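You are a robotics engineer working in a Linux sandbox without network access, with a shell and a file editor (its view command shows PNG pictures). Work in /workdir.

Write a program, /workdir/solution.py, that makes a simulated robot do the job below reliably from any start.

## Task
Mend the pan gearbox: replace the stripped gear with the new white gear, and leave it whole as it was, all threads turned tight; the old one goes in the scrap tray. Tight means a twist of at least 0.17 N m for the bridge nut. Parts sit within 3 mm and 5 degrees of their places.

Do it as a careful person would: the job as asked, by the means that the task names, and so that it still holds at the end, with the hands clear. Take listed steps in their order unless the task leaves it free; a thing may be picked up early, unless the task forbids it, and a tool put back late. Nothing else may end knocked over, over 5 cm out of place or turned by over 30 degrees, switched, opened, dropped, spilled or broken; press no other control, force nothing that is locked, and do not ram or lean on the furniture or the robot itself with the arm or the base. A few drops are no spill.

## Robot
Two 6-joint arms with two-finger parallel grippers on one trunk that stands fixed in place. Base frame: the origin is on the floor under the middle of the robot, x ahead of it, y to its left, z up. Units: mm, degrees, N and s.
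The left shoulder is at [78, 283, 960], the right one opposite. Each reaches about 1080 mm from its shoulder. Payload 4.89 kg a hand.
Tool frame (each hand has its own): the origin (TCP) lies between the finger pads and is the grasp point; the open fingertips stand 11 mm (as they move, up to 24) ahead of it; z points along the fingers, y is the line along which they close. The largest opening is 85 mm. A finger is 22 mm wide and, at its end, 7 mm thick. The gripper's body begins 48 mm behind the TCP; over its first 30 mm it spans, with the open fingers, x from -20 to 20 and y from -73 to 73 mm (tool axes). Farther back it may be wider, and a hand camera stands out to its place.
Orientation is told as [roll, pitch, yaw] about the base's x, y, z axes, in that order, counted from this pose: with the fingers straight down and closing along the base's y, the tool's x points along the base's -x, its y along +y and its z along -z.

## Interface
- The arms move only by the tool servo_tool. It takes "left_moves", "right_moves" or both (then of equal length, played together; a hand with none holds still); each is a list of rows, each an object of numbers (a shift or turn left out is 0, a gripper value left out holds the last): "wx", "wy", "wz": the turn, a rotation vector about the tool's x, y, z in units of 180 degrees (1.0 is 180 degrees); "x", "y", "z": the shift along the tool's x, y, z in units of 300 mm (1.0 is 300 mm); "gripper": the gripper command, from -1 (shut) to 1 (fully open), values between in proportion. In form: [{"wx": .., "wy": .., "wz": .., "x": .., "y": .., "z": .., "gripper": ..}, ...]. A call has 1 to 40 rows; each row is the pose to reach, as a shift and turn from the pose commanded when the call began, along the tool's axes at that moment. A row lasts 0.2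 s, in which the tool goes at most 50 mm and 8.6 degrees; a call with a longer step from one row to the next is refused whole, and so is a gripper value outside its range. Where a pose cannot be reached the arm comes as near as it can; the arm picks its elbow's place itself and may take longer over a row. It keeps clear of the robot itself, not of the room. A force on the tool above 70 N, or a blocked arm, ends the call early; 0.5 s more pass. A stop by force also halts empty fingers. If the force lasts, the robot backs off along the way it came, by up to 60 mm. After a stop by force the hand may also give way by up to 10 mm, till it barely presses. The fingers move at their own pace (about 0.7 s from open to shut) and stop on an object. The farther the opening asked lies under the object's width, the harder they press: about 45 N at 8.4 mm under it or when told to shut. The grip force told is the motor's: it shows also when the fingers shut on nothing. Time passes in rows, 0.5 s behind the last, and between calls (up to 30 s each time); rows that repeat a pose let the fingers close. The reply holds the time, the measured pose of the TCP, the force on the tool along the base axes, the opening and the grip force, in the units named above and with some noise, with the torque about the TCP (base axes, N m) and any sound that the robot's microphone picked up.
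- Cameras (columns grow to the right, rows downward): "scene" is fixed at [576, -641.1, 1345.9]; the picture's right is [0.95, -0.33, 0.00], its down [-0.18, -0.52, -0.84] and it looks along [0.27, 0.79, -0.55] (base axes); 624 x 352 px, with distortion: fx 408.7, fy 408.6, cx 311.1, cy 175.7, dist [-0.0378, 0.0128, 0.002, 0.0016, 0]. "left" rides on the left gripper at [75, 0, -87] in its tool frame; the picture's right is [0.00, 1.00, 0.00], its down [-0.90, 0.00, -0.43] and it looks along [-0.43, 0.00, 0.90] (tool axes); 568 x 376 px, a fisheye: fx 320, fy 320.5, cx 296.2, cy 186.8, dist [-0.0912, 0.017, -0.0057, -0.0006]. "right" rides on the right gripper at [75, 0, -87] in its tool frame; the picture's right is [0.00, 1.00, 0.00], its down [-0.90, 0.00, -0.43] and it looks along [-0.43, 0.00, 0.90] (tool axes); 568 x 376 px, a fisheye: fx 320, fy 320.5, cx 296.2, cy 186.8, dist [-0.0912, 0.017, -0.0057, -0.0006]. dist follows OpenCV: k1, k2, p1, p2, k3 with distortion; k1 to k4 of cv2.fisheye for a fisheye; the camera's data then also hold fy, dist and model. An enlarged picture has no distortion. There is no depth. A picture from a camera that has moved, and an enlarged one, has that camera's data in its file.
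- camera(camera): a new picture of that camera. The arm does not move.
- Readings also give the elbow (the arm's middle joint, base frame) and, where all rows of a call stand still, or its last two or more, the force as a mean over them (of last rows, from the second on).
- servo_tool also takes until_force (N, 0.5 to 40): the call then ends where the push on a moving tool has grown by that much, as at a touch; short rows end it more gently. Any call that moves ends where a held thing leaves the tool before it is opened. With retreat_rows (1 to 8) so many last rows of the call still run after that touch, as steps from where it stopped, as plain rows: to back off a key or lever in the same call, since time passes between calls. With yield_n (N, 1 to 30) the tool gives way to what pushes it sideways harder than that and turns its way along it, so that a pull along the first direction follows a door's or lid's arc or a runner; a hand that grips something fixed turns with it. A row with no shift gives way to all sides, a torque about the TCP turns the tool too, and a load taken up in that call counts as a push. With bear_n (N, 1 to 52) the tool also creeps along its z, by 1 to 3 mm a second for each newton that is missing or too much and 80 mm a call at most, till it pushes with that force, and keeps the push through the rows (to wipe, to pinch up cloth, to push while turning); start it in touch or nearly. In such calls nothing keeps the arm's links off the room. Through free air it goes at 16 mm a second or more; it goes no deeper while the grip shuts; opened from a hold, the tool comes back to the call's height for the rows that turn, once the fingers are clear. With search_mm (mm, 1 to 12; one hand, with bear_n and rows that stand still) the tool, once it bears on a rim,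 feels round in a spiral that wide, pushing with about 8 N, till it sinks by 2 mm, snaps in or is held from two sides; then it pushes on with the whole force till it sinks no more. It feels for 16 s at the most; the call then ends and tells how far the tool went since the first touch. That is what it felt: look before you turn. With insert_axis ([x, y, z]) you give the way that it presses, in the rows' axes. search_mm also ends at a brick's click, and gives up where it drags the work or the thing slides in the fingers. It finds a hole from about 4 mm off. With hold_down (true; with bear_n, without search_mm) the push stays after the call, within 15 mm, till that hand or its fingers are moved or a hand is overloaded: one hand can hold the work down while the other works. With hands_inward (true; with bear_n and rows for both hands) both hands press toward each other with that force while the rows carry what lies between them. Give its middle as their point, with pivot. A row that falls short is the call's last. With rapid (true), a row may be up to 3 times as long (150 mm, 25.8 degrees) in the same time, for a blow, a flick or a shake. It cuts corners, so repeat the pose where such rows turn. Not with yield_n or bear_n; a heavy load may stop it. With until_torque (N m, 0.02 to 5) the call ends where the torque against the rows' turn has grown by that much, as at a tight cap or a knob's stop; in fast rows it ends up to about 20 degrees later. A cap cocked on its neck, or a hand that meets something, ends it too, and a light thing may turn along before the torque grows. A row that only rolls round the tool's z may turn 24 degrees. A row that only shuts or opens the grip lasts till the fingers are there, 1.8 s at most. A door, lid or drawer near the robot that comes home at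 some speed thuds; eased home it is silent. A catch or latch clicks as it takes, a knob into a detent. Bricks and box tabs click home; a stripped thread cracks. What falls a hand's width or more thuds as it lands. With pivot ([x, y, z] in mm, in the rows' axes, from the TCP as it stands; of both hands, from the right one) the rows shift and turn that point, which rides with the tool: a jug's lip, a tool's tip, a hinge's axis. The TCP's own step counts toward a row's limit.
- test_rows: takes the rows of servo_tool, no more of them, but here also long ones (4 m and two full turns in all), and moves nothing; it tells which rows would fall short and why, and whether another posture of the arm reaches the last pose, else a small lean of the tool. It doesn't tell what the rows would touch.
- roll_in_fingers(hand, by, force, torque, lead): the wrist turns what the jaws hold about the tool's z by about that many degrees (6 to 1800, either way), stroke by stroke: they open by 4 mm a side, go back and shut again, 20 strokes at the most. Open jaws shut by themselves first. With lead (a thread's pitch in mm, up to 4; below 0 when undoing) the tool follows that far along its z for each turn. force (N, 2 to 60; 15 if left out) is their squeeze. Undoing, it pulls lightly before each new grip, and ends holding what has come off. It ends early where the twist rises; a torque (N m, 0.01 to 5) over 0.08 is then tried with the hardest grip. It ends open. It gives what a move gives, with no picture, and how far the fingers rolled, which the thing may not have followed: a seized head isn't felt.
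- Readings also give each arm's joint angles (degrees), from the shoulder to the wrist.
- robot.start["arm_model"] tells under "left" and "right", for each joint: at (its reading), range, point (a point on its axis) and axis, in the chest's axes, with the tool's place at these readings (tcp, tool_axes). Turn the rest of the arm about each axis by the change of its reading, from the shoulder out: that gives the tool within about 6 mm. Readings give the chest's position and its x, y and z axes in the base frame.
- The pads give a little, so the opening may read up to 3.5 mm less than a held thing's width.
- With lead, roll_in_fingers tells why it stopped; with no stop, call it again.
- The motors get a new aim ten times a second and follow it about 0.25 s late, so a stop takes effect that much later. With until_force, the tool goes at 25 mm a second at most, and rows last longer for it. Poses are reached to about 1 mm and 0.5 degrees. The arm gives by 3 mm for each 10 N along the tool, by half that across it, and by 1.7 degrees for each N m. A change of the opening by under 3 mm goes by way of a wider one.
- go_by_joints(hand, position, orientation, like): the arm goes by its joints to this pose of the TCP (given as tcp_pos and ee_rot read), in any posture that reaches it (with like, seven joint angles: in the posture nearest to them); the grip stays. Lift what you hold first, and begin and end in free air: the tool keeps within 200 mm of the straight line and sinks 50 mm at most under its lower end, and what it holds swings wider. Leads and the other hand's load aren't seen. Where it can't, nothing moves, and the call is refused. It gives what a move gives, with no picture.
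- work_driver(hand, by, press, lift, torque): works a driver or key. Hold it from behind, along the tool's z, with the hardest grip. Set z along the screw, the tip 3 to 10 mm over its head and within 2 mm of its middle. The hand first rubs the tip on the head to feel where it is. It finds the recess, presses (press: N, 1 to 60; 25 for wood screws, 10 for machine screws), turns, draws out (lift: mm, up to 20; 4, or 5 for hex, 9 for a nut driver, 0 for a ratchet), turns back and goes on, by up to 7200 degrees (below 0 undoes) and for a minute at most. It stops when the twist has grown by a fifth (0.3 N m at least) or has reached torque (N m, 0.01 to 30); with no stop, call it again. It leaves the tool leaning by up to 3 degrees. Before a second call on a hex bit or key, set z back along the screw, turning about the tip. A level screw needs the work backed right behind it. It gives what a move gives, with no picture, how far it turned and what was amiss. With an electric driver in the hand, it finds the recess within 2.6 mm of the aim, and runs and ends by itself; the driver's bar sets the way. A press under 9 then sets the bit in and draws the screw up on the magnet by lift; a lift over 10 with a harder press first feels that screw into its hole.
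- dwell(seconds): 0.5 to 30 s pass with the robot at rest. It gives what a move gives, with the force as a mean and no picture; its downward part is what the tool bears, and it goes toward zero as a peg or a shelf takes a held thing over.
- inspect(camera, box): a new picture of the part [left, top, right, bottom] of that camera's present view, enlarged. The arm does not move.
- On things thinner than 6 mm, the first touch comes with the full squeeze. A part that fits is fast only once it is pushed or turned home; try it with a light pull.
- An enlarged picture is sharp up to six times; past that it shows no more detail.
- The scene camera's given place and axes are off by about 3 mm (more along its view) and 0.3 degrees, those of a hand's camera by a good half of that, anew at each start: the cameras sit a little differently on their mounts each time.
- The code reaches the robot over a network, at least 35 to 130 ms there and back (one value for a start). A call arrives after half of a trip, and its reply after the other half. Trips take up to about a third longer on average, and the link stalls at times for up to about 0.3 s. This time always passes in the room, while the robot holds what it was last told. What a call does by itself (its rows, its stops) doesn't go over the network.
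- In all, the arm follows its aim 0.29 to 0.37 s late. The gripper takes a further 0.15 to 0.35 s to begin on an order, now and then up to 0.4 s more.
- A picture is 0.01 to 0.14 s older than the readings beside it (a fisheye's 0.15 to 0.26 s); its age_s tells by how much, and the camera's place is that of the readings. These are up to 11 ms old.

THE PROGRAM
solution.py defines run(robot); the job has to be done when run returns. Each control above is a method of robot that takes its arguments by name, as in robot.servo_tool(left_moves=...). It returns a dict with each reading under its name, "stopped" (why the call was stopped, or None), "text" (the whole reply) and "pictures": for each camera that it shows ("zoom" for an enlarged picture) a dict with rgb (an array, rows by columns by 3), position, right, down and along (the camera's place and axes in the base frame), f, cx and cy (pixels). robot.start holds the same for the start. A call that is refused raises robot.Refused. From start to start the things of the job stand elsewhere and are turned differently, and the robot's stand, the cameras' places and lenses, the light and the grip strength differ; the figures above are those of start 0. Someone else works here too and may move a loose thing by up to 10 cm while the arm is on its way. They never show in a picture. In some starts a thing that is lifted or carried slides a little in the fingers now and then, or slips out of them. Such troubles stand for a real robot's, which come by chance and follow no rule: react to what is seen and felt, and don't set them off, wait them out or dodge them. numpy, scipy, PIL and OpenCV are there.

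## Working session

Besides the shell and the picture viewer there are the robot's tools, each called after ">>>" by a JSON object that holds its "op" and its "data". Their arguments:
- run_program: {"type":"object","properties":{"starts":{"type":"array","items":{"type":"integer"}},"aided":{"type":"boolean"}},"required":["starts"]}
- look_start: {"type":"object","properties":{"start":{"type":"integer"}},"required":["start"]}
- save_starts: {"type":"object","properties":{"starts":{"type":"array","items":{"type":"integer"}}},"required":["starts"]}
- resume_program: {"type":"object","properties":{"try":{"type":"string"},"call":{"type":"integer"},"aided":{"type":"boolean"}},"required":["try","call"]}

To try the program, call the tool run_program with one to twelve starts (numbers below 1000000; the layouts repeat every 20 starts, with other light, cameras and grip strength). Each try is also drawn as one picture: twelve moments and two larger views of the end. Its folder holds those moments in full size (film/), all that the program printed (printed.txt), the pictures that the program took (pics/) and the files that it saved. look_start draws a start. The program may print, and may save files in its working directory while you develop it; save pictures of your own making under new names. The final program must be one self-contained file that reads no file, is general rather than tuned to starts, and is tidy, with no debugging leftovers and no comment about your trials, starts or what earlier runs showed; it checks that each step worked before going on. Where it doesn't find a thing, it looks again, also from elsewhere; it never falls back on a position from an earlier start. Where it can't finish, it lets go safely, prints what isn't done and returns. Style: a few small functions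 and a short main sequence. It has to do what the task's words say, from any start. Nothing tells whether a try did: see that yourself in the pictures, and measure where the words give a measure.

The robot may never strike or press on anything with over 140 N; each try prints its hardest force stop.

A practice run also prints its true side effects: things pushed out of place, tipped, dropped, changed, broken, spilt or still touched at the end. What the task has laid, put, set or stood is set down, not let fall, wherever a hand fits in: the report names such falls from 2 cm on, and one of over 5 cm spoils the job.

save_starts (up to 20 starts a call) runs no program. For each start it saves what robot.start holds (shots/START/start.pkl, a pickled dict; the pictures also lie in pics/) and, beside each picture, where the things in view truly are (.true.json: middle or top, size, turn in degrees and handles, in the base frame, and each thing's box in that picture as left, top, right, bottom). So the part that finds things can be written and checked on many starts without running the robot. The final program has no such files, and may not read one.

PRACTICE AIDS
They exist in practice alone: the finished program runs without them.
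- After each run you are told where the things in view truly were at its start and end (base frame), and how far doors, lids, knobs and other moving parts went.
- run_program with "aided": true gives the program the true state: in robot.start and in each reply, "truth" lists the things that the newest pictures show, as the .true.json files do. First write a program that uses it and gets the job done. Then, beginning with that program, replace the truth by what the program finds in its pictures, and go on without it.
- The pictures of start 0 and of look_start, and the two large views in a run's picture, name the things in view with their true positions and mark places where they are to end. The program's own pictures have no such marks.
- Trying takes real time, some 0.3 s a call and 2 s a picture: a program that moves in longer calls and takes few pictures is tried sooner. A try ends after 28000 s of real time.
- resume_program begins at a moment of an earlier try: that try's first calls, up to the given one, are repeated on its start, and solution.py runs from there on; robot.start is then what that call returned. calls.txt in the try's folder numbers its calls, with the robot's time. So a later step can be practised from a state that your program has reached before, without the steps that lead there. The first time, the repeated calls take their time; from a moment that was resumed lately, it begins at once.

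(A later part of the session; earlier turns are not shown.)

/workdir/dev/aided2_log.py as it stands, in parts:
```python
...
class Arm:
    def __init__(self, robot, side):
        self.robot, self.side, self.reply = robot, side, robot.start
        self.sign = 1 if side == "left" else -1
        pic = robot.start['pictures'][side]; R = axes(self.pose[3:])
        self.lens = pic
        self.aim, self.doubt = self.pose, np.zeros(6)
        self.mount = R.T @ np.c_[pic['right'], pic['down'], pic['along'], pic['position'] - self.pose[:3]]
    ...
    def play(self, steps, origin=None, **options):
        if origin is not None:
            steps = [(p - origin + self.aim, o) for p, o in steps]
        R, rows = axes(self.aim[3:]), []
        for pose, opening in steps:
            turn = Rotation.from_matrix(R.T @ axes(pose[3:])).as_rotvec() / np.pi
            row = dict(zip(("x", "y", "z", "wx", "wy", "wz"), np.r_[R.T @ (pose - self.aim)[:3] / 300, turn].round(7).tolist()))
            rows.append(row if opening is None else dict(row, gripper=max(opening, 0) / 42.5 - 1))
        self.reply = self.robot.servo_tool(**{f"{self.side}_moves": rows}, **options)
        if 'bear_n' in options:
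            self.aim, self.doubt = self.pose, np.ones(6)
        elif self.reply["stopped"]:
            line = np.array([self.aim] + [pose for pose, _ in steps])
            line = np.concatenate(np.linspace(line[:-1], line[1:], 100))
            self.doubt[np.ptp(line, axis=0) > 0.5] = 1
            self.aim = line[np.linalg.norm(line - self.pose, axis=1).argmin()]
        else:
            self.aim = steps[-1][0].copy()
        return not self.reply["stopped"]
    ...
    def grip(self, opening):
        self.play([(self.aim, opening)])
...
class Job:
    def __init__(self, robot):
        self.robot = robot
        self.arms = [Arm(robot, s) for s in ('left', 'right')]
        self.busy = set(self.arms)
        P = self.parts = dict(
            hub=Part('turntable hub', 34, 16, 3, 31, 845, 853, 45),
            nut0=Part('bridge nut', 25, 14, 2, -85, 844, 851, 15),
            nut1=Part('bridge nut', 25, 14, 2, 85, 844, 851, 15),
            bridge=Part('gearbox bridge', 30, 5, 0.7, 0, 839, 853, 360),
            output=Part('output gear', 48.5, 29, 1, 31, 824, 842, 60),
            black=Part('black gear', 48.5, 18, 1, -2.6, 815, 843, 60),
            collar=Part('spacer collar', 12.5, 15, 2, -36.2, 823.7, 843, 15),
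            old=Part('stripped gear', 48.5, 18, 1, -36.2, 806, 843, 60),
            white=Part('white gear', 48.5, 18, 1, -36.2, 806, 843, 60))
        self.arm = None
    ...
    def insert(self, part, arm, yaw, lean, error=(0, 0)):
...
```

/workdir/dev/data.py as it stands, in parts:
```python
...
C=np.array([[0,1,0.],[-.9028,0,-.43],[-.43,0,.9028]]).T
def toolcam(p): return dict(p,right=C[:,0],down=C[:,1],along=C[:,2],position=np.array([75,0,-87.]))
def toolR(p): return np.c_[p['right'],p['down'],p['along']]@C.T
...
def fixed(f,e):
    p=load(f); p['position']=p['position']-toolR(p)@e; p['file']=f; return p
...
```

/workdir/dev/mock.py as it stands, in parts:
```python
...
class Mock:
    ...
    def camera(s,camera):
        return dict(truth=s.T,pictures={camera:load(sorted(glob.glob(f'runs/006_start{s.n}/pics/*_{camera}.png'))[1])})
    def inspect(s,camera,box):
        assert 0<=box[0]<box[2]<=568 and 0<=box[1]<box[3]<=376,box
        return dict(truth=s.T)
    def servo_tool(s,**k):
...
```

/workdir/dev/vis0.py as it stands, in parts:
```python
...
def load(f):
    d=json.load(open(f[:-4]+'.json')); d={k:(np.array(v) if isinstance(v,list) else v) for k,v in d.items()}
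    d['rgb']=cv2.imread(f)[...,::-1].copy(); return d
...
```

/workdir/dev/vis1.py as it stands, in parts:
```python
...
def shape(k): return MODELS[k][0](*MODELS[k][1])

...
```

>>> {"op": "resume_program", "data": {"try": "008_start11", "call": 380, "aided": true}}

```text
start 11: the program ran to its end; ended at 701 s after 29 calls; force stops 0; side effects: gb bridge is still touched; gb nut0 is still touched; picture: runs/009_start11/film.png
truly, at the start (base frame, mm): gearbox frame middle [834.0, -73.0, 800.0], turned -74.0 degrees; white gear middle [879.0, -305.0, 758.0], turned 139.0 degrees; black gear middle [833.0, -70.0, 824.0], turned -74.0 degrees; output gear middle [842.0, -102.0, 838.0], turned -74.0 degrees; gearbox bridge middle [834.0, -73.0, 842.0], turned -74.0 degrees; bridge nut middle [811.0, 9.0, 851.0], turned -74.0 degrees; bridge nut middle [857.0, -154.0, 851.0], turned -74.0 degrees; turntable hub middle [842.0, -102.0, 853.0], turned -74.0 degrees; stripped gear middle [824.0, -37.0, 815.0], turned -74.0 degrees; scrap top [809.0, 133.0, 753.0], turned 101.0 degrees; scrap tray middle [809.0, 133.0, 759.0], turned 101.0 degrees
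truly, at the end (base frame, mm): gearbox frame middle [834.0, -72.0, 800.0], turned -74.0 degrees; white gear middle [824.0, -37.0, 815.0], turned 64.0 degrees; black gear middle [833.0, -70.0, 824.0], turned -74.0 degrees; output gear middle [842.0, -102.0, 838.0], turned -74.0 degrees; gearbox bridge middle [834.0, -71.0, 842.0], turned -75.0 degrees; bridge nut middle [811.0, 10.0, 851.0], turned -91.0 degrees; bridge nut middle [909.0, -251.0, 756.0], turned -163.0 degrees; turntable hub middle [716.0, -60.0, 757.0], turned -75.0 degrees; stripped gear middle [810.0, 130.0, 762.0], turned 0.0 degrees; scrap top [809.0, 133.0, 753.0], turned 101.0 degrees; gearbox project board middle [808.0, -41.0, 748.0], turned -91.0 degrees; scrap tray middle [809.0, 133.0, 759.0], turned 101.0 degrees; leaflet middle [1091.0, 69.0, 873.0], turned -95.0 degrees
[('gearbox frame', [834.0, -72.0, 800.0], -74.0), ('bridge nut', [811.0, 10.0, 851.0], -72.0)]
grip 663.8 151.5 -0.05 [0.0, -0.7, 0.3] 24.3 32.8 []
step 665.0 151.0 0.29 [-0.3, 0.0, -1.1] 24.3 33.3 []
step 666.3 149.8 0.24 [-0.2, -0.7, -0.3] 24.5 32.7 []
step 667.5 149.3 0.27 [0.1, 0.0, -0.2] 24.5 33.3 []
step 668.8 148.2 0.3 [-1.4, -0.6, -1.3] 24.5 33.0 []
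step 670.0 147.2 0.29 [0.6, -0.2, -0.1] 24.5 33.2 []
[('gearbox frame', [834.0, -72.0, 800.0], -74.0), ('bridge nut', [811.0, 10.0, 851.0], -74.0)]
step 671.4 146.2 0.33 [-0.2, -0.1, 0.7] 24.5 33.3 []
step 672.6 145.3 0.3 [0.0, 0.4, 0.2] 24.5 34.0 []
step 673.9 144.2 0.3 [0.7, 1.0, 0.0] 24.5 34.1 []
step 675.1 143.1 0.27 [0.6, -0.8, -0.2] 24.5 33.9 []
step 676.4 142.1 0.3 [0.5, -0.5, -0.6] 24.5 34.5 []
[('gearbox frame', [834.0, -72.0, 800.0], -74.0), ('bridge nut', [811.0, 10.0, 851.0], -76.0)]
step 677.7 141.1 0.26 [0.2, -0.3, -0.3] 24.6 33.9 []
step 678.9 140.0 0.22 [0.2, 0.2, -0.6] 24.6 34.6 []
step 680.2 138.9 0.29 [0.5, 0.4, -0.2] 24.6 34.7 []
step 681.4 137.8 0.2 [2.2, -1.6, 0.9] 24.6 34.8 []
[('gearbox frame', [834.0, -72.0, 800.0], -74.0), ('bridge nut', [811.0, 10.0, 851.0], -77.0)]
open 682.8 137.3 -0.02 [0.3, -0.1, 0.4] 34.4 0.0 []
grip 684.2 137.3 0.02 [1.7, 0.2, 0.1] 24.8 34.4 []
slow 686.0 136.2 -0.05 [-0.1, 0.3, 0.7] 24.8 35.0 ['stopped in row 5 (right hand): the torque grew by the amount asked; the commanded pose is ']
[('gearbox frame', [834.0, -72.0, 800.0], -74.0), ('bridge nut', [811.0, 10.0, 851.0], -78.0)]
open 687.9 136.2 0.0 [-0.3, -0.5, -0.1] 34.5 0.1 []
grip 689.3 136.2 0.05 [0.1, 0.0, 0.4] 24.7 34.5 []
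slow 698.9 106.7 0.23 [3.8, -1.5, 0.4] 24.2 34.8 []
[('gearbox frame', [834.0, -72.0, 800.0], -74.0), ('bridge nut', [811.0, 10.0, 851.0], -85.0)]
fast 700.7 -8.9 0.07 [-0.4, -2.6, 0.9] 24.2 34.6 []
[('gearbox frame', [834.0, -72.0, 800.0], -74.0), ('bridge nut', [811.0, 10.0, 851.0], -91.0)]
```

```bash
cd /workdir && cat > dev/main.py <<'E'
"""Mend the pan gearbox: take it apart, swap the stripped gear for the white one and build it up again.

Units are mm, degrees, N and N m. A tool pose is x, y, z, roll, pitch, yaw. A thing's pose is the x, y, z of
the middle of its foot, its tilt (the x and y of a level rotation vector) and its yaw.
"""
from dataclasses import dataclass, replace
from itertools import product

import cv2
import numpy as np
from scipy import ndimage
from scipy.spatial.transform import Rotation

MAT, BOARD, TRAY_FLOOR, DECK = 740.0, 749.0, 753.0, 804.0
TRAVEL = 892.0  # a part pinched at this height passes over the gearbox
PINCH = 6.0  # the pinch point lies this far behind the fingertips
THREAD = 6.3  # turns of a bridge nut, at 1 mm each
TIGHT = 0.19
UP = np.array([0.0, 0.0, 1.0])
TABLE = np.stack(np.meshgrid(np.arange(580, 1141, 2.0), np.arange(-560, 561, 2.0), BOARD, indexing="ij"), -1)[:, :, 0]
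RANDOM = np.random.default_rng(0)


class Mishap(Exception):
    """A step went wrong and can be tried again."""


class Stuck(Exception):
    """The job cannot go on."""


# ---------------------------------------------------------------- geometry

def norm(vectors):
    return np.linalg.norm(vectors, axis=-1)


def wrap(angle, period=360):
    return (angle + period / 2) % period - period / 2


def heading(yaw):
    yaw = np.radians(yaw)
    return np.stack([np.cos(yaw), np.sin(yaw), 0 * yaw], -1)


def bearing(vectors):
    return np.degrees(np.arctan2(vectors[..., 1], vectors[..., 0]))


def around(count, phase=0.0):
    return heading((np.arange(count) + phase) * 360 / count)


def raised(pose, by):
    return pose + by * np.eye(len(pose))[2]


def upright(point, level, yaw):
    return np.r_[point[:2], level, 0, 0, yaw]


def tool_axes(angles):
    return Rotation.from_euler("xyz", angles, degrees=True).as_matrix() * [-1, 1, -1]


def thing_axes(pose):
    tilt, yaw = (Rotation.from_rotvec(pose[..., 3:] * mask, degrees=True) for mask in (1 - UP, UP))
    return (tilt * yaw).as_matrix()


def pinch_offset(opening):
    """The pinch point in the tool frame: the fingers swing forward as they close."""
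    return UP * (57 * np.sqrt(1 - (opening / 114 - 0.078) ** 2) - 33 - PINCH)


def hand_hull(opening):
    """Points on the outside of the fingers, the body and the camera, in tool axes from the pinch point."""
    y = opening / 2
    corners = [(5, y, 6), (5, y + 7, 6), (11, y + 8, 0), (11, y + 14, -12), (13, y + 26, -32), (20, y + 42, -60),
               (40, 42, -85), (50, 50, -150)]
    return np.array([(a * i, b * j, c) for a, b, c in corners for i in (-1, 0, 1) for j in (-1, 1)]
                    + list(product((60, 80, 100), (-22, 0, 22), (-88,))), float)


# ---------------------------------------------------------------- the things
# A shape is a table of edge samples: point, direction, the way it faces, and the range of the cosine between
# that way and the line of sight in which it shows.

ALWAYS, FACE, CREASE, CONTOUR = (-2, 2), (0.15, 2), (-0.5, 2), (-0.09, 0.09)


def edges(points, along, facing, seen):
    return np.c_[np.hstack(np.broadcast_arrays(points, along, facing)), np.tile(seen, (len(points), 1))]


def line(start, end, count):
    way = np.subtract(end, start)
    return edges(np.linspace(start, end, count), way / norm(way), UP, ALWAYS)


def oblong(x, y, z, count, corner):
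    return np.vstack([np.r_[line((corner - x, s * y, z), (x - corner, s * y, z), count),
                            line((s * x, corner - y, z), (s * x, y - corner, z), count // 2)] for s in (-1, 1)])


def rings(radius, z, count, side=1, places=(0,)):
    out = around(count)
    return np.vstack([edges(at + radius * out + z * UP, np.cross(UP, out), side * UP, FACE) for at in places])


def holes(radius, low, high, count, places=(0,)):
    return np.r_[rings(radius, low, count, -1, places), rings(radius, high, count, 1, places)]


def ribs(radius, heights, count, seen=FACE):
    return np.vstack([edges(radius * around(count) + z * UP, UP, around(count), seen) for z in heights])


def drum(radius, low, high):
    out = around(24)
    return np.vstack([edges(radius * out + z * UP, np.cross(UP, out), (out + side * UP) / 2 ** 0.5, CREASE)
                      for z, side in ((low, -1), (high, 1))]
                     + [ribs(radius, np.linspace(low, high, 4)[1:3], 36, CONTOUR)])


def cog(radius, low, high, teeth):
    flanks = around(2 * teeth, 0.5)
    return np.vstack([edges(radius * flanks + z * UP, flanks, side * UP, FACE) for z, side in ((low, -1), (high, 1))]
                     + [ribs(radius, [(low + high) / 2], teeth)])


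FINGERS = np.vstack([line((x0, s * y0, z0), (x1, s * y1, z1), 12) for s in (-1, 1) for x0, y0, z0, x1, y1, z1 in (
    (-10, 42.5, -20, -10, 42.5, 3), (-4, 42.5, 10.5, 6, 42.5, 10.5), (10, 43.5, 9, 10, 48.5, 9), (12, 50, -24, 12, 50, 5))])


@dataclass(eq=False)
class Thing:
    name: str
    outline: np.ndarray  # its shape from afar
    detail: np.ndarray  # its shape from close by
    clarity: float  # how well that shape fits a picture of it
    skin: np.ndarray  # points that show its colour
    colour: tuple  # logs of red / green, blue / green and green
    solids: list  # rounded blocks: x, half length, half width, rounding, top
    period: float  # it looks the same after this turn
    seat: tuple = None  # a part's place: along the gearbox, its height, the height where it comes free
    grip: tuple = None  # width and fingertip height, when upright
    body: tuple = None  # width and middle height of its widest piece
    pose: np.ndarray = None
    seated: bool = False

    @property
    def tilted(self):
        return norm(self.pose[3:5]) > 3

    @property
    def size(self):
        return self.solids[0][1] + self.solids[0][3]

    def gap(self, points):
        """How far each point keeps from the thing; a little above it is as good as far beside it."""
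        x, y, z = np.moveaxis((points - self.pose[:3]) @ thing_axes(self.pose), -1, 0)
        return np.min([np.maximum(np.hypot((abs(x - at) - a).clip(0), (abs(y) - b).clip(0)) - r, 8 * (z - top))
                       for at, a, b, r, top in self.solids], 0)


def round_part(name, radius, low, high, top, detail, clarity, colour, period, seat, grip):
    return Thing(name, drum(radius, low, high), detail, clarity, 0.8 * radius * around(16, 0.5) + high * UP, colour,
                 [(0, 0, 0, radius, high), (0, 0, 0, min(radius, 9), top)], period, seat, grip,
                 (2 * radius, (low + high) / 2))


def make_parts():
    """The white gear, then the parts of the gearbox in the order in which they go on."""
    wheel = np.r_[cog(25.2, 0, 8.2, 42), holes(2.9, 0, 8.2, 8, 16.4 * around(6))]
    gear = np.r_[wheel, cog(8.4, 8.2, 18, 14), holes(2.8, 0, 18, 12)]
    output = np.r_[wheel, rings(8.9, 15, 16), rings(3.4, 29, 10), ribs(3.9, (18, 22, 26), 36, CONTOUR)]
    collar = np.r_[drum(6.35, 0, 14.5), holes(3, 0, 14.5, 16)]
    nut = np.r_[rings(12.1, 14, 36), rings(12.1, 4, 36, -1), ribs(12.3, (6.5, 11.5), 24), holes(3.2, 0, 14, 16)]
    hub = np.r_[drum(17, 7.5, 16), holes(1.2, 7.5, 16, 6, 12 * around(8))]
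    bar = oblong(96.8, 14.9, 5, 20, 8)
    bores = [holes(r, 0, 5, 8, [u * heading(0)]) for u, r in ((-85, 3.4), (-36.2, 3.2), (-2.6, 3.1), (31, 5), (85, 3.4))]
    white = round_part("white gear", 25.2, 0, 8, 18, gear, 0.55, (0.04, -0.08, 5.2), 60, (-36.2, 806, 843), (17, 9))
    nut = round_part("bridge nut", 12.3, 4, 14, 14, nut, 0.7, (0.26, -0.96, 4.7), 15, (-85, 844, 851), (25, 2))
    return [white,
            replace(white, name="stripped gear", colour=(0.23, -0.54, 4.7)),
            round_part("spacer collar", 6.35, 0, 14.5, 14.5, collar, 0.95, (-0.27, 0.42, 4.1), 15,
                       (-36.2, 824, 843), (12.5, 1.5)),
            replace(white, name="black gear", clarity=0.4, colour=(0.04, -0.08, 3.8), seat=(-2.6, 815, 843)),
            round_part("output gear", 25.2, 0, 8, 29, output, 0.5, (0.04, -0.08, 4.9), 60, (31, 824, 842), (8, 16)),
            Thing("bridge", bar, np.vstack([bar, *bores]), 0.9, np.array(list(product(range(-90, 91, 20), (-9, 9), [5]))),
                  (0.03, -0.04, 4.15), [(0, 82, 0, 15, 5)], 360, (0, 839, 853), (30, -5), (30, 2.5)),
            nut,
            replace(nut, seat=(85, 844, 851)),
            round_part("turntable hub", 17, 7.5, 16, 16, hub, 1.05, (0.88, -0.14, 4.0), 45, (31, 845, 853), (34, 2))]


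def make_frame():
    base, deck = oblong(105, 54.3, 8, 16, 4), oblong(96.8, 33, 55, 24, 2)
    screws = rings(2.75, 55.5, 6, 1, np.array(list(product((-88, 88), (-25, 25), [0]))))
    solids = [(0, 97, 47, 8, 8), (0, 89, 25, 8, 55), (-85, 0, 0, 6, 102), (85, 0, 0, 6, 102), (-2.6, 33.6, 0, 3, 94)]
    return Thing("gearbox", np.r_[base, deck], np.r_[base, deck, screws], 0.55, None, None, solids, 180)


def make_tray():
    rim = oblong(54, 41.5, 20, 24, 10)
    return Thing("scrap tray", rim, rim, 0.8, None, None, [(0, 47, 35, 8, 20)], 180)


# ---------------------------------------------------------------- seeing

def project(picture, points):
    """The pixels at which points show, in a fisheye picture or an enlarged one."""
    axes = np.c_[picture["right"], picture["down"], picture["along"]].astype(np.float32)
    x, y, z = np.moveaxis(np.float32(points - picture["position"]) @ axes, -1, 0)
    if "dist" in picture:
        radius = np.hypot(x, y) + 1e-6
        angle = np.arctan2(radius, z)
        z = radius / angle / np.polyval(np.float32([*picture["dist"][::-1], 1]), angle * angle)
    return np.float32(np.stack([picture["cx"] + picture["f"] * x / z,
                                picture["cy"] + picture.get("fy", picture["f"]) * y / z], -1))


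def edge_field(picture, pixel, blur):
    """Edge directions as doubled-angle vectors, weighed against the contrast round about."""
    tone = np.log(np.float32(picture["rgb"]) + 20)
    tone = cv2.GaussianBlur(2.5 * tone - 1.5 * tone.mean(-1, keepdims=True), (0, 0), max(0.7, 0.2 / pixel))
    gx, gy = (cv2.Scharr(tone, -1, *way, scale=1 / 32 / min(pixel, 0.4)) for way in ((1, 0), (0, 1)))
    field = np.dstack([(gx * gx - gy * gy).sum(-1), (2 * gx * gy).sum(-1)])
    energy = norm(field)
    field /= np.sqrt(energy * (cv2.GaussianBlur(energy, (0, 0), max(1.5 / pixel, 4)) + 0.08 ** 2) + 1e-12)[..., None]
    return cv2.GaussianBlur(field, (0, 0), blur / pixel)


def rate(thing, shape, poses, picture, field):
    """How well the thing, at each of the poses, fits the picture: about 1 where it is, about 0 elsewhere."""
    axes, middles = np.float32(thing_axes(poses)).transpose(0, 2, 1), np.float32(poses[:, None, :3])
    points, along, facing = (np.float32(shape[:, i:i + 3]) @ axes for i in (0, 3, 6))
    points += middles
    sight = np.float32(picture["position"]) - points
    cosine = np.einsum("ijk,ijk->ij", sight, facing) / np.sqrt(np.einsum("ijk,ijk->ij", sight, sight))
    seen = (shape[:, 9] < cosine) & (cosine < shape[:, 10])
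    pixels = project(picture, points)
    u, v = np.moveaxis(project(picture, points + along) - pixels, -1, 0)
    a, b = np.moveaxis(cv2.remap(field, pixels, None, cv2.INTER_LINEAR), -1, 0)
    score = (seen * (a * (v * v - u * u) - b * 2 * u * v) / (u * u + v * v + 1e-6)).sum(1) / (seen.sum(1) + 5)
    if thing.colour:
        rgb = cv2.remap(picture["rgb"], project(picture, thing.skin @ axes + middles), None, cv2.INTER_LINEAR)
        red, green, blue = np.moveaxis(np.log(rgb + 8.0), -1, 0)
        off = norm((np.dstack([red - green, blue - green, green]) - thing.colour) / (0.25, 0.3, 1.0))
        score *= (1 / (1 + off ** 4)).mean(1)
    return score / thing.clarity


def fit(thing, shape, pictures, poses, spread, blurs=(1.6, 0.8, 0.4)):
    """Climb from many poses at once, from blurred edges to sharp ones; give the best pose and its score."""
    def judge(trials):
        return np.concatenate([np.mean([rate(thing, shape, batch, *view) for view in views], 0)
                               for batch in np.array_split(trials, len(trials) // 500 + 1)])

    for blur in blurs:
        views = [(p, edge_field(p, np.median(norm(poses[:, :3] - p["position"])) / p["f"], blur)) for p in pictures]
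        scores = judge(poses)
        for step in blur * np.array([1, 0.8, 0.6, 0.4, 0.2]):
            poses = poses[np.argsort(-scores)[:np.clip(len(poses) * 2 // 3, 4, 500)]]
            trials = poses[:, None] + RANDOM.normal(size=(len(poses), max(8, 240 // len(poses)), 6)) * spread * step
            trials[:, 0] = poses
            scores = judge(trials.reshape(-1, 6)).reshape(len(poses), -1)
            poses, scores = trials[range(len(poses)), scores.argmax(1)], scores.max(1)
    return poses[scores.argmax()], scores.max()


def refit(thing, pictures, pose):
    """Fit the thing near a pose, keeping its height and tilt."""
    turn = min(thing.period / 2, 30) if thing.size < 30 else 4
    seeds = pose + RANDOM.uniform(-1, 1, (120, 6)) * [5, 5, 0, 0, 0, turn]
    return fit(thing, thing.detail, pictures, np.r_[[pose] * 4, seeds], [1, 1, 0, 0, 0, 60 / thing.size])


def tumbled(poses, thing):
    """The poses, with every second one tilted at random."""
    most = 1 if thing.name in ("bridge", "spacer collar") else 2  # these two look the same upside down
    count = len(poses[1::2])
    tilt = np.degrees(np.arccos(1 - most * RANDOM.random(count) ** 1.5))
    poses[1::2, 3:5] = tilt[:, None] * heading(RANDOM.uniform(0, 360, count))[:, :2]
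    return poses


def bare_board(picture):
    """Where on TABLE the picture shows plain, empty board."""
    plan = cv2.remap(picture["rgb"], project(picture, TABLE), None, cv2.INTER_LINEAR)
    tone = np.log(cv2.GaussianBlur(np.float32(plan), (0, 0), 1) + 10)
    plain = np.hypot(*np.gradient(tone, axis=(0, 1))).max(-1) < 0.02
    patches, count = ndimage.label(ndimage.binary_opening(plain, iterations=2))
    return patches == 1 + np.argmax(ndimage.sum(plan[..., 2] ** 3.0, patches, range(1, count + 1)))


# ---------------------------------------------------------------- an arm

class Arm:
    def __init__(self, robot, side):
        self.robot, self.side, self.reply = robot, side, robot.start
        self.sign = 1 if side == "left" else -1
        self.aim = self.pose  # the pose that the motors were last given
        self.offset = pinch_offset(85)  # from the TCP to the pinch point of the part in hand
        self.holding, self.parked, self.heard = False, False, ""
        self.lens = dict(robot.start["pictures"][side], position=np.array([75.0, 0, -87]), right=(0, 1, 0),
                         down=(-0.903, 0, -0.43), along=(-0.43, 0, 0.903))  # the camera, in the tool frame

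    def read(self, name):
        return np.array(self.reply[f"{self.side}_{name}"])

    @property
    def pose(self):
        return np.r_[self.read("tcp_pos"), self.read("ee_rot")]

    @property
    def pinch(self):
        return self.pose[:3] + tool_axes(self.pose[3:]) @ self.offset

    def at(self, point, angles):
        """The tool pose that puts the pinch point at a point."""
        return np.r_[point - tool_axes(angles) @ self.offset, angles]

    def reaches(self, points, angles, spare=5):
        """Whether the arm can bring the pinch point there, with the wrist within its turn."""
        fingers = tool_axes(angles)[..., 2]
        wrist = points - 259 * fingers - (60, 420 * self.sign, 960)
        way = bearing(wrist) + self.sign * np.degrees(np.arcsin(134 / norm(wrist[..., :2]).clip(134)))
        link = np.cross(fingers, heading(way + 90))
        wrist = wrist - 100 * link / norm(link)[..., None]
        yaw = np.asarray(angles)[..., 2]
        return (np.hypot((wrist * heading(way)).sum(-1), wrist[..., 2]) < 817 - spare) & (abs(yaw - way) < 162) & (abs(yaw) < 172)

    def lean_needed(self, points):
        """How far the hand has to lean out to work at the points."""
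        above = points * (1 - UP) + TRAVEL * UP
        outward = bearing(above.reshape(-1, 3).mean(0) - (60, 420 * self.sign, 0))
        return np.min([np.where(self.reaches(above, (0, -lean, outward), 8 + lean), lean, 99) for lean in (0, 15, 30)], 0)

    def play(self, steps, **options):
        """Run rows of (tool pose, opening or None); tell whether they ran to their end."""
        axes, rows = tool_axes(self.aim[3:]), []
        for pose, opening in steps:
            turn = Rotation.from_matrix(axes.T @ tool_axes(pose[3:])).as_rotvec() / np.pi
            row = dict(zip(("x", "y", "z", "wx", "wy", "wz"), np.r_[(pose - self.aim)[:3] @ axes / 300, turn].round(7).tolist()))
            rows.append(row if opening is None else dict(row, gripper=float(min(opening, 85)) / 42.5 - 1))
        self.reply = self.robot.servo_tool(**{f"{self.side}_moves": rows}, **options)
        self.heard += "".join(line for line in self.reply["text"].splitlines() if line.startswith("heard"))
        path = np.array([self.aim] + [pose for pose, _ in steps])
        if "bear_n" in options:
            self.aim = self.pose
        elif self.reply["stopped"]:
            path = np.concatenate(np.linspace(path[:-1], path[1:], 100))
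            self.aim = path[norm(path - self.pose).argmin()]
        else:
            self.aim = path[-1]
        if self.holding and self.read("opening") < 2.5:
            self.holding = False
            raise Mishap("it is not in the fingers")
        return not self.reply["stopped"]

    def glide(self, goal, opening=None, step=45, rest=0, **options):
        """Go straight toward a pose; tell whether nothing stopped the hand."""
        way = goal - self.aim
        count = int(max(norm(way[:3]) / step, abs(way[3:]).sum() / 8.4)) + 1
        if count + rest > 40:
            return self.glide(goal - way / 2, opening, step, **options) and self.glide(goal, opening, step, rest, **options)
        return self.play([(self.aim + way * min(i / count, 1), opening) for i in range(1, count + rest + 1)], **options)

    def move(self, goal, opening=None, rest=0):
        if not (self.glide(goal, opening, rest=rest) or "left the tool" in self.reply["text"] and self.glide(goal, opening, rest=rest)):
            raise Mishap("the arm was stopped on its way")

    def feel(self, goal, step=2.5, force=4):
        """Creep toward a pose; tell whether the hand met something."""
        return not self.glide(goal, step=step, until_force=force)

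    def settle(self, goal, within=0.6):
        """Work off what the hand is off from a pose that it has been sent to."""
        for _ in range(6):
            miss = self.pose - goal
            if max(norm(miss[:2]), 0.7 * abs(miss[2]), 1.5 * abs(miss[3:]).max()) < within:
                return
            self.aim = goal + 0.6 * miss.clip(-8, 8)
            self.move(goal, rest=1)

    def rise(self):
        if self.pinch[2] < TRAVEL - 4:
            self.move(raised(self.aim, TRAVEL - self.pinch[2]))

    def shut(self):
        self.holding = True
        self.play([(self.aim, 0)])

    def open(self, opening):
        self.holding = False
        self.play([(self.aim, opening)]) or self.play([(self.aim, opening)])

    def park(self):
        if not self.parked:
            self.rise()
            self.move(np.array([460.0, 380 * self.sign, 1000, 0, 0, 0]))
            self.parked = True

    def look(self, point=None, half=0):
        """A whole picture, or one enlarged to so many mm each way round a point."""
        axes = tool_axes(self.pose[3:])
        if point is None:
            picture = self.robot.camera(camera=self.side)["pictures"][self.side]
        else:
            point = (point - self.pose[:3]) @ axes
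            size = np.array(self.lens["rgb"].shape[1::-1])
            half = np.clip(self.lens["f"] * half / norm(point - self.lens["position"]), size[0] / 12, size[1] / 2)
            middle = np.clip(project(self.lens, point), half, size - half)
            box = np.r_[middle - half, middle + half].round().astype(int).tolist()
            picture = self.robot.inspect(camera=self.side, box=box)["pictures"]["zoom"]
        return dict(picture, position=self.pose[:3] + axes @ self.lens["position"])

    def calibrate(self, picture):
        """Find how the camera sits on its mount from where it sees the open fingers."""
        fingers = Thing("fingers", FINGERS, FINGERS, 1, None, None, [], 360)
        seeds = RANDOM.normal(size=(200, 6)) * [2, 2, 2, 0, 0, 0]
        pose, score = fit(fingers, FINGERS, [self.lens, dict(self.lens, rgb=picture["rgb"])], seeds, [1, 1, 1, 0, 0, 0])
        if score < 0.6:
            raise Stuck(f"the {self.side} camera does not show its fingers")
        self.lens["position"] = self.lens["position"] - pose[:3]


# ---------------------------------------------------------------- the bench: what lies where

class Bench:
    def __init__(self, robot):
        self.arms = [Arm(robot, "left"), Arm(robot, "right")]
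        self.arm = self.arms[0]
        self.frame, self.tray, self.parts = make_frame(), make_tray(), make_parts()
        self.room = None

    def use(self, arm):
        self.arms[arm is self.arms[0]].park()
        self.arm, arm.parked = arm, False
        arm.rise()

    def others(self, thing):
        return [t for t in (self.frame, self.tray, *self.parts) if t is not thing and t.pose is not None]

    def seat(self, part):
        return upright(self.frame.pose[:3] + part.seat[0] * heading(self.frame.pose[5]), part.seat[1], self.frame.pose[5])

    def shift_frame(self, by):
        self.frame.pose = self.frame.pose + by
        for part in self.parts:
            if part.seated:
                part.pose = self.seat(part)

    def survey(self):
        """Look the table over with both hands: the free board, the gearbox, the tray and the white gear."""
        pictures = []
        for arm in self.arms:
            arm.move(np.array([700.0, 200 * arm.sign, 1100, 0, -10, 0]), 85, rest=3)
            arm.calibrate(arm.look())
            pictures.append(arm.look())
        self.room = 2 * ndimage.distance_transform_edt(bare_board(pictures[0]) | bare_board(pictures[1])) + 4
        middle = TABLE[self.room > 4].mean(0)
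        white, *built, hub = self.parts
        self.search(hub, middle, pictures)
        self.frame.pose = self.frame_under(hub, pictures)
        for part in (*built, hub):
            part.seated = True
        self.shift_frame(0)
        self.search(self.tray, middle, pictures)
        self.search(white, middle, pictures)

    def frame_under(self, hub, pictures):
        poses = np.array([upright(hub.pose[:3] - hub.seat[0] * heading(yaw), BOARD, yaw) for yaw in range(-180, 180)])
        return fit(self.frame, self.frame.outline, pictures, poses, [0.3, 0.3, 0, 0, 0, 0.3], (3, 1))[0]

    def view(self, point, height, back, aside):
        """Bring a hand's camera over a point, as near as an arm gets."""
        for short, arm in product(range(back, 600, 30), sorted(self.arms, key=lambda arm: arm is not self.arm)):
            place = np.r_[point[0] - short, np.clip(point[1] + aside, -380, 380), height]
            if arm.reaches(place, (0, -10, 0)) and (arm is self.arm or short > back + 60 and not self.arm.holding):
                self.use(arm)
                return arm.move(arm.at(place, (0, -10, 0)), None if arm.holding else 85, rest=3)

    def candidate(self, thing, pictures, near, tried):
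        """The likeliest pose of a thing in whole pictures, away from known things and places already tried."""
        poses = np.zeros((40000, 6))
        poses[:, :3] = RANDOM.choice(TABLE[ndimage.distance_transform_edt(self.room <= 4) < 60], len(poses))
        poses[20000:, :2] = RANDOM.normal(near[:2], 70, (20000, 2))
        poses[:, 5] = RANDOM.uniform(-180, 180, len(poses))
        if self.frame.pose is None:
            poses[:, 2] = thing.seat[1]
        elif thing.seat:
            over = self.frame.gap(poses[:, :3] + 50 * UP) < 5
            poses[over, 2] = RANDOM.uniform(DECK, 846, over.sum())
            tumbled(poses, thing)[1::2, 2] += thing.body[0] / 2 * np.sin(np.radians(norm(poses[1::2, 3:5])))
        taken = tried + [t.pose for t in self.others(thing) if t.seat and (t.name == thing.name or not t.seated)]
        for pose in taken:
            poses = poses[norm(poses[:, :2] - pose[:2]) > 18]
        spread = [1, 1, 0, 0, 0, 60 / thing.size] + np.array([0, 0, 0.3, 1.5, 1.5, 0]) * bool(thing.seat)
        return fit(thing, thing.outline, pictures, poses, spread, (3, 1.5, 0.8))[0]

    def examine(self, thing, guess):
        """Look at a likely place from two sides; give the pose that fits there and its score."""
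        pictures = []
        for aside in (-55, 55):
            self.view(guess, 930 + thing.size, -30, aside)
            pictures.append(self.arm.look(guess[:3] + 8 * UP, thing.size + 45))
        if not thing.seat:
            return refit(thing, pictures, guess)
        poses = upright(guess, guess[2], guess[5]) + RANDOM.normal(size=(6000, 6)) * [7, 7, 10, 0, 0, 6]
        poses[:, 5] += 180 * RANDOM.integers(2, size=6000) if thing.period > 60 else RANDOM.uniform(0, 360, 6000)
        tumbled(poses, thing)[::4, 3:5] = guess[3:5]
        pose, score = fit(thing, thing.detail, pictures, poses, np.r_[1, 1, 1, [50 / thing.size] * 3], (3, 1.6, 0.8, 0.4))
        level = min((MAT, BOARD, TRAY_FLOOR, DECK, thing.seat[1]), key=lambda z: abs(z - pose[2]))
        flat, flat_score = refit(thing, pictures, upright(pose, level, pose[5]))
        return (flat, flat_score) if flat_score > 0.9 * score else (pose, score)

    def search(self, thing, near, pictures=None):
        """Find a thing anywhere on the table, first round a point, then from other viewpoints."""
        tried = []
        for aside in (0, 160, -160, 320, -320):
            if aside or not pictures:
                self.view(near, 1060, 60, aside)
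                pictures = [self.arm.look()]
            for _ in range(2):
                tried.append(self.candidate(thing, pictures, near, tried[-3:]))
                pose, score = self.examine(thing, tried[-1])
                if score > 0.6 and all(norm(t.pose[:3] - pose[:3]) > 8 for t in self.others(thing) if t.seat):
                    thing.pose = pose
                    return
        raise Stuck(f"the {thing.name} is nowhere to be seen")

    def confirm(self, part):
        """Measure a part from where the hand is; it has to be about where it was thought to be."""
        pose, score = refit(part, [self.arm.look(part.pose[:3] + 8 * UP, part.size + 22)], part.pose)
        if score < 0.65 or norm(pose[:2] - part.pose[:2]) > 9:
            raise Mishap("it is not where it was")
        part.pose = pose

    def stayed(self, thing):
        """Whether the gearbox or the tray still stands where it stood; if not, find it again."""
        before = thing.pose
        pose, score = refit(thing, [self.arm.look()], before)
        if score > 0.5 and norm(pose[:2] - before[:2]) < (4 if thing is self.frame else 10):
            return True
        self.search(thing, before)
        shift, thing.pose = thing.pose - before, before
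        shift[5] = wrap(shift[5], 180)
        if norm(shift) > 3:
            thing.pose = before + shift
            self.shift_frame(0)
        return norm(shift) <= 3

    def sits(self, part):
        """Whether a part, as last measured, is at its place in the gearbox."""
        off = part.pose - self.seat(part)
        return norm(off[:3]) < 2.5 and not part.tilted and (part.period < 360 or abs(wrap(off[5])) < 3)

    def learn_frame(self, part):
        """A seated part, seen from close by, tells the gearbox's place better than its outline does."""
        pose, off = part.pose, (part.pose - self.seat(part))[:3]
        turn = np.degrees(off @ heading(self.frame.pose[5] + 90) * part.seat[0] / 85 ** 2)
        self.shift_frame(upright(off, 0, turn) / 2)
        part.pose = pose

    def free_spot(self, part, bound_for):
        """A clear place on the board for a part, easy to reach from where it is and for where it goes next."""
        bridge, others = self.parts[5], self.others(part)
        if bridge.seated and part is not bridge:
            others.append(replace(bridge, pose=self.free_spot(bridge, bridge.pose)))
        room = np.min([self.room] + [thing.gap(TABLE) for thing in others], 0)
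        spots = TABLE[::3, ::3].reshape(-1, 3)
        cost = 0.04 * norm(spots - part.pose[:3]) + (45 - self.frame.gap(spots)).clip(0) / 3
        for end in (part.pose, bound_for):
            cost += np.min([np.maximum(arm.lean_needed(spots), arm.lean_needed(end[:3])) for arm in self.arms], 0) ** 2 / 15
        choices = []
        for yaw in range(-90, 90, 15) if part is bridge else [0]:
            probes = spots[:, None] + np.linspace(-1, 1, 11)[:, None] * part.solids[0][1] * heading(yaw) - TABLE[0, 0]
            margin = ndimage.map_coordinates(room, probes.T[:2] / 2, order=0).min(0) - part.body[0] / 2
            total = cost + (22 - margin).clip(0) ** 2 / 8 + 1000 * (margin < 2)
            choices.append((total.min(), yaw, total.argmin()))
        _, yaw, best = min(choices)
        return upright(spots[best], BOARD, yaw)


# ---------------------------------------------------------------- choosing how to hold a part

def hold_of(part):
    """The width that the fingers close on and the pinch point's height on the part's axis."""
    return part.body if part.tilted else (part.grip[0], part.grip[1] + PINCH)


def pinch_point(part, pose):
    return pose[:3] + thing_axes(pose)[:, 2] * hold_of(part)[1]


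def stances(bench, arm, part, pose, yaw):
    """Tool angles for holding a part at a pose, with what each costs in lean, crowding and reach."""
    rolls = (0, -25, 25) if part.tilted and part.period == 360 else [0]
    angles = np.array(list(product(rolls, range(-45, 61, 15), wrap(yaw + np.arange(0, 360, 15)))), float)
    axes, point = tool_axes(angles), pinch_point(part, pose)
    hull = point + hand_hull(hold_of(part)[0] + 12) @ axes.transpose(0, 2, 1)
    gap = np.min([thing.gap(hull).min(1) for thing in bench.others(part)], 0)
    cost = 0.02 * norm(angles[:, :2]) ** 2 + abs(angles[:, 2]) / 60 + 4 * (6 - gap).clip(0, 14)
    spare = 5 + abs(angles[:, 1]) * (part.name == "bridge nut")
    fine = arm.reaches(np.r_[point[:2], TRAVEL], angles, spare) & (axes[:, 0, 2] > -0.3) & (hull[:, 24:, 2].min(1) > BOARD)
    return angles, np.where(fine, cost, np.inf)


def plan(bench, part, goal, period, whim):
    """The cheapest way to take a part to a pose in one go: cost, arm, tool angles at the pick and at the goal."""
    own, choices = thing_axes(part.pose), []
    square = own[:, 0 if part.period == 360 else 2]  # the fingers have to close square to this
    yaw = bearing(square) if part.tilted else part.pose[5]
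    for arm in bench.arms:
        picks, pick_cost = stances(bench, arm, part, part.pose, yaw)
        puts, put_cost = stances(bench, arm, part, goal, goal[5])
        pick_cost += whim * RANDOM.random(len(picks)) + np.where(abs(tool_axes(picks)[:, :, 1] @ square) < 0.1, 0, np.inf)
        tilt = np.degrees(np.arccos(((own[:, 2] @ tool_axes(picks)) @ (UP @ tool_axes(puts)).T).clip(-1, 1)))
        cost = pick_cost[:, None] + put_cost + 0.1 * tilt ** 2 + 3 * (arm is not bench.arm)
        cost[abs(wrap((picks[:, 2:] - yaw) - (puts[:, 2] - goal[5]), period)) > 1] = np.inf
        if goal[2] > DECK or not part.tilted:
            cost[tilt > 3] = np.inf
        pick, put = np.unravel_index(cost.argmin(), cost.shape)
        choices.append((cost.min(), arm, picks[pick], puts[put]))
    return min(choices, key=lambda choice: choice[0])


def route(bench, part, target, whim):
    """Where a part goes next, and how: to its target if one hand can do that well, else to a spot on the board."""
    end = upright(target.pose, TRAY_FLOOR, 0) if target is bench.tray else bench.seat(part)
    if target is bench.tray or target and not part.tilted:
        cost, arm, pick, put = plan(bench, part, end, 15 if target is bench.tray else part.period, whim)
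        most = 30 if target is bench.tray else max(15, min(each.lean_needed(end[:3]) for each in bench.arms))
        if cost < np.inf and abs(put[1]) <= most:
            return end, arm, pick, put
    spot = bench.free_spot(part, end)
    cost, arm, pick, put = plan(bench, part, spot, 180 if part.period == 360 else 15, whim)
    if cost == np.inf:
        raise Stuck(f"the {part.name} is out of reach")
    spot[5] = part.pose[5] + put[2] - pick[2]
    return spot, arm, pick, put


# ---------------------------------------------------------------- the nuts

def swing(arm):
    """The lowest and the highest yaw to which the hand can turn about the upright through its pinch point."""
    yaws = np.arange(-170.0, 171, 5)
    runs = ndimage.label(arm.reaches(arm.pinch + 8 * UP, np.c_[0 * yaws, 0 * yaws + arm.aim[4], yaws], 3))[0]
    return yaws[runs == runs[runs > 0][abs(yaws[runs > 0] - arm.aim[5]).argmin()]][[0, -1]]


def spin(arm, yaw, lead=1, **options):
    """Turn about the upright through the pinch point, climbing by the lead for each turn."""
    point, lean, start = arm.aim[:3] + tool_axes(arm.aim[3:]) @ arm.offset, arm.aim[4], arm.aim[5]
    yaws = np.linspace(start, yaw, int(abs(yaw - start) / (8.3 if lean else 23.5)) + 2)[1:]
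    return arm.play([(arm.at(point + UP * lead * (y - start) / 360, (0, lean, y)), None) for y in yaws[:40]], **options)


def regrip(arm, nut, yaw):
    """Let go of a nut, turn the hand and take hold again, centred on the nut."""
    arm.open(nut.grip[0] + 10)
    spin(arm, yaw, 0)
    arm.settle(arm.at(pinch_point(nut, nut.pose), arm.aim[3:]), 1.1)
    arm.shut()


def on_thread(arm):
    """Try the nut in hand with a light pull."""
    start = arm.aim
    caught = arm.feel(raised(start, 5), 1)
    if caught:
        arm.move(start)
    return caught


def unscrew(arm, nut):
    low, high = swing(arm)
    start = nut.pose[2]
    while nut.pose[2] < nut.seat[1] + THREAD - 0.7 or on_thread(arm):
        if nut.pose[2] > start + THREAD + 3:
            raise Mishap("it does not come off")
        regrip(arm, nut, low)
        spin(arm, high)
        nut.pose = raised(nut.pose, (high - low) / 360)


def is_tight(arm):
    """Turn on by single degrees and read the twist that the nut bears."""
    twists = []
    for _ in range(4):
        spin(arm, arm.aim[5] - 1.2)
        twists.append(arm.read("torque")[2])
    return np.mean(twists[1:]) > TIGHT


def screw_on(arm, nut, goal):
    low, high = swing(arm)
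    for _ in range(3):
        spin(arm, high, 0)
        goal = arm.at(pinch_point(nut, nut.pose), arm.aim[3:])
        meet(arm, nut, goal)
        arm.move(raised(arm.aim, -1.2))
        spin(arm, low)
        if on_thread(arm):
            break
    else:
        raise Mishap("the thread does not take")
    left = THREAD - (high - low) / 360
    while left > -3:
        nut.pose = upright(nut.pose, nut.seat[1] + max(left, 0), nut.pose[5])
        regrip(arm, nut, high)
        stiff = not spin(arm, low + 5, until_torque=0.2)
        left -= (high - arm.aim[5]) / 360
        if (stiff or left < 0) and is_tight(arm):
            nut.pose[2] = nut.seat[1]
            return
    raise Mishap("it does not come tight")


# ---------------------------------------------------------------- handling a part

def pick_up(bench, part, angles):
    arm, width = bench.arm, hold_of(part)[0]
    arm.offset = pinch_offset(width)
    point = pinch_point(part, part.pose)
    clear = min(45 if part.tilted else 30, TRAVEL - point[2])
    arm.move(arm.at(np.r_[point[:2], TRAVEL], angles), width + 14)
    arm.move(arm.at(point + clear * UP, angles), rest=3)
    bench.confirm(part)
    if part.seated:
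        bench.learn_frame(part)
    goal = arm.at(pinch_point(part, part.pose), angles)
    arm.move(raised(goal, clear - 8), rest=1)
    arm.settle(raised(goal, clear - 8), 1)
    if arm.feel(goal, 4, 5):
        arm.move(raised(arm.aim, 1.5))
    else:
        arm.settle(goal)
    part.seated = False
    arm.shut()
    if not part.tilted and abs(arm.read("opening") - width) > 4:
        arm.open(width + 14)
        raise Mishap("the fingers closed on something else")
    arm.offset = (pinch_point(part, part.pose) - arm.pose[:3]) @ tool_axes(arm.pose[3:]) * [1, 0, 1]
    if part.name == "bridge nut" and not part.tilted and norm((part.pose - bench.seat(part))[:2]) < 4:
        unscrew(arm, part)
    if part.pose[2] > DECK - 10 and arm.feel(raised(arm.aim, max(part.seat[2] + 3 - part.pose[2], 3)), 5, 20):
        arm.move(raised(arm.aim, -3))
        arm.open(width + 14)
        raise Mishap("it is caught")
    arm.rise()


def set_down(arm, goal, clear):
    """Lower what the hand holds until it touches."""
    arm.move(raised(goal, clear))
    if not arm.feel(raised(goal, -14)):
        raise Mishap("there is nothing to set it on")


def meet(arm, part, goal):
    """Line the part in hand up just over its pin and lower it until it touches."""
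    above = raised(goal, part.seat[2] - part.seat[1] + 2.5)
    if arm.feel(above, 3):
        above[2] = arm.pose[2] + 3
        arm.move(above)
    arm.settle(above)
    arm.feel(raised(goal, -4))


def push_on(arm, part, goal):
    """Slide the part in hand down its pin; the hub has to snap on."""
    arm.heard = ""
    meet(arm, part, goal)
    for force in (10, 16):
        height = arm.pose[2] - goal[2]
        if "snap" in arm.heard or height < 1.2 and part.name != "turntable hub":
            return
        arm.play([(arm.aim, None)] * 3, bear_n=force, search_mm=3, insert_axis=(-UP @ tool_axes(arm.aim[3:])).tolist())
    if "snap" not in arm.heard and (part.name == "turntable hub" or arm.pose[2] - goal[2] > part.seat[2] - part.seat[1] - 4):
        raise Mishap("it does not go on")


def carry(bench, part, target, whim):
    """Take a part one step toward its target and see that it lies there."""
    pose, arm, pick, put = route(bench, part, target, whim)
    bench.use(arm)
    pick_up(bench, part, pick)
    point, tilted = pinch_point(part, pose), part.tilted
    opening = hold_of(part)[0] + (25 if tilted else 12)
    above = arm.at(np.r_[point[:2], TRAVEL], put)
    arm.move(above, rest=2 * (pose[2] > BOARD))
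    if pose[2] > BOARD:
        if not bench.stayed(target):
            raise Mishap(f"the {target.name} has been moved")
        if norm(arm.aim - above) > 1:
            arm.move(above)
    part.pose = pose
    if pose[2] < DECK:
        set_down(arm, arm.at(point, put), 40 if tilted else 18)
    elif part.name == "bridge nut":
        screw_on(arm, part, arm.at(point, put))
    else:
        push_on(arm, part, arm.at(point, put))
    arm.open(opening)
    arm.move(raised(arm.aim, 25), rest=2)
    bench.confirm(part)
    part.seated = bench.sits(part)


def recover(bench, part):
    """After a mishap: put down what is still in the hand and find the part again."""
    arm = bench.arm
    near = arm.pinch
    if arm.holding:
        part.pose = upright(near, BOARD, 0)
        near = bench.free_spot(part, part.pose)
        angles = np.r_[arm.aim[3:5], near[5]] if abs(arm.aim[4]) < 5 else arm.aim[3:]
        arm.rise()
        arm.move(arm.at(np.r_[near[:2], TRAVEL], angles))
        set_down(arm, arm.at(pinch_point(part, near), angles), 40)
    arm.open(float(arm.read("opening")) + 12)
    bench.search(part, near)
    part.seated = bench.sits(part) and (part.seated or part.name not in ("bridge nut", "turntable hub"))


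def bring(bench, part, target=None):
    """Bring a part to its seat in the gearbox, into the tray or, with no target, off the gearbox onto the table."""
    mishaps = []
    while len(mishaps) < 8:
        try:
            carry(bench, part, target, 6 * len(mishaps))
            mishaps.append("it does not get there")
        except Mishap as mishap:
            mishaps.append(mishap)
            while True:
                try:
                    recover(bench, part)
                    break
                except Mishap as again:
                    mishaps.append(again)
                    if len(mishaps) > 8:
                        raise
        if target is bench.frame and part.seated or target is None and part.pose[2] < DECK - 15:
            return
        if target is bench.tray and target.gap(part.pose[:3]) < 0 and part.pose[2] < TRAY_FLOOR + 3:
            return
    raise Stuck(f"the {part.name}: {mishaps[-1]}")


def run(robot):
    bench = Bench(robot)
    white, stripped, *rest = bench.parts
    steps = ([(f"take off the {part.name}", part, None) for part in reversed(rest)]
             + [("scrap the stripped gear", stripped, bench.tray)]
             + [(f"fit the {part.name}", part, bench.frame) for part in (white, *rest)])
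    try:
        bench.survey()
        while steps:
            bring(bench, *steps[0][1:])
            del steps[0]
    except (Stuck, Mishap, robot.Refused) as reason:
        print(f"Stopped ({reason}). Not done: {', '.join(step[0] for step in steps)}.")
    for arm in bench.arms:
        arm.park()
E
cat > /tmp/a.py <<'E'
import sys,time; sys.path.insert(0,'dev')
from data import fixed,toolR,pickle,np
import main as M
D=pickle.load(open('dev/d8.pkl','rb'))
P={p.name:p for p in M.make_parts()}; P['gearbox bridge']=P.pop('bridge'); P['gearbox frame']=M.make_frame()
rng=np.random.default_rng(1)
for name,part in P.items():
    R=[];A=[]
    X=[x for x in D if x['name']==name and x['tilt']<2 and x['stage']!='held']
    for i in rng.permutation(len(X))[:40 if 'frame' in name else 12]:
        x=X[i]; p=fixed(x['file'],x['e'])
        if 'frame' not in name and np.abs(M.project(p,x['pose'][:3])-284).max()>150: continue
        t=time.time(); pose,sc=M.refit(part,[p],x['pose']+[2,-2,0,0,0,1]); t=time.time()-t
        R.append([sc,np.linalg.norm((pose-x['pose'])[:2])])
        if len(A)<6: A.append(M.refit(part,[p],x['pose']+np.r_[M.heading(rng.uniform(0,360))*22,0,0,0])[1])
    R=np.array(R); print(name,np.sort(R[:,0])[[0,1,2,len(R)//2,-1]],'err',np.sort(R[:,1])[-3:],'off',np.sort(A),round(t,2),flush=True)
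E
timeout 570 python3 /tmp/a.py
```

```text
white gear [0.88 0.98 1.05 1.12 1.27] err [1.04 1.31 1.54] off [0.13 0.15 0.19 0.19 0.19 0.2 ] 0.46
stripped gear [0.89 0.91 0.91 0.97 1.08] err [1.38 1.86 2.18] off [0.07 0.07 0.08 0.09 0.09 0.1 ] 0.41
spacer collar [0.71 0.93 1.01 1.03 1.21] err [1.26 1.58 2.04] off [0.01 0.01 0.01 0.02 0.02 0.02] 0.31
black gear [0.8  0.86 0.88 1.01 1.09] err [1.16 1.18 2.35] off [0.14 0.15 0.17 0.17 0.21 0.23] 0.4
output gear [0.89 0.9  0.91 1.03 1.23] err [1.38 1.8  1.81] off [0.18 0.22 0.23 0.23 0.23 0.28] 0.47
bridge nut [0.84 0.92 0.92 1.05 1.17] err [1.64 1.92 2.11] off [0.   0.03 0.08 0.12 0.19 0.22] 0.28
turntable hub [0.61 0.97 0.98 1.05 1.12] err [1.35 1.61 1.63] off [0.05 0.05 0.06 0.28 0.32 0.53] 0.29
gearbox bridge [0.87 0.9  0.93 1.   1.27] err [1.28 1.5  1.69] off [0.21 0.22 0.26 0.48 0.56 0.56] 0.26
gearbox frame [0.67 0.85 0.87 1.27 1.61] err [ 4.21  6.47 10.39] off [0.35 0.48 0.57 0.62 0.93 0.95] 0.21
```

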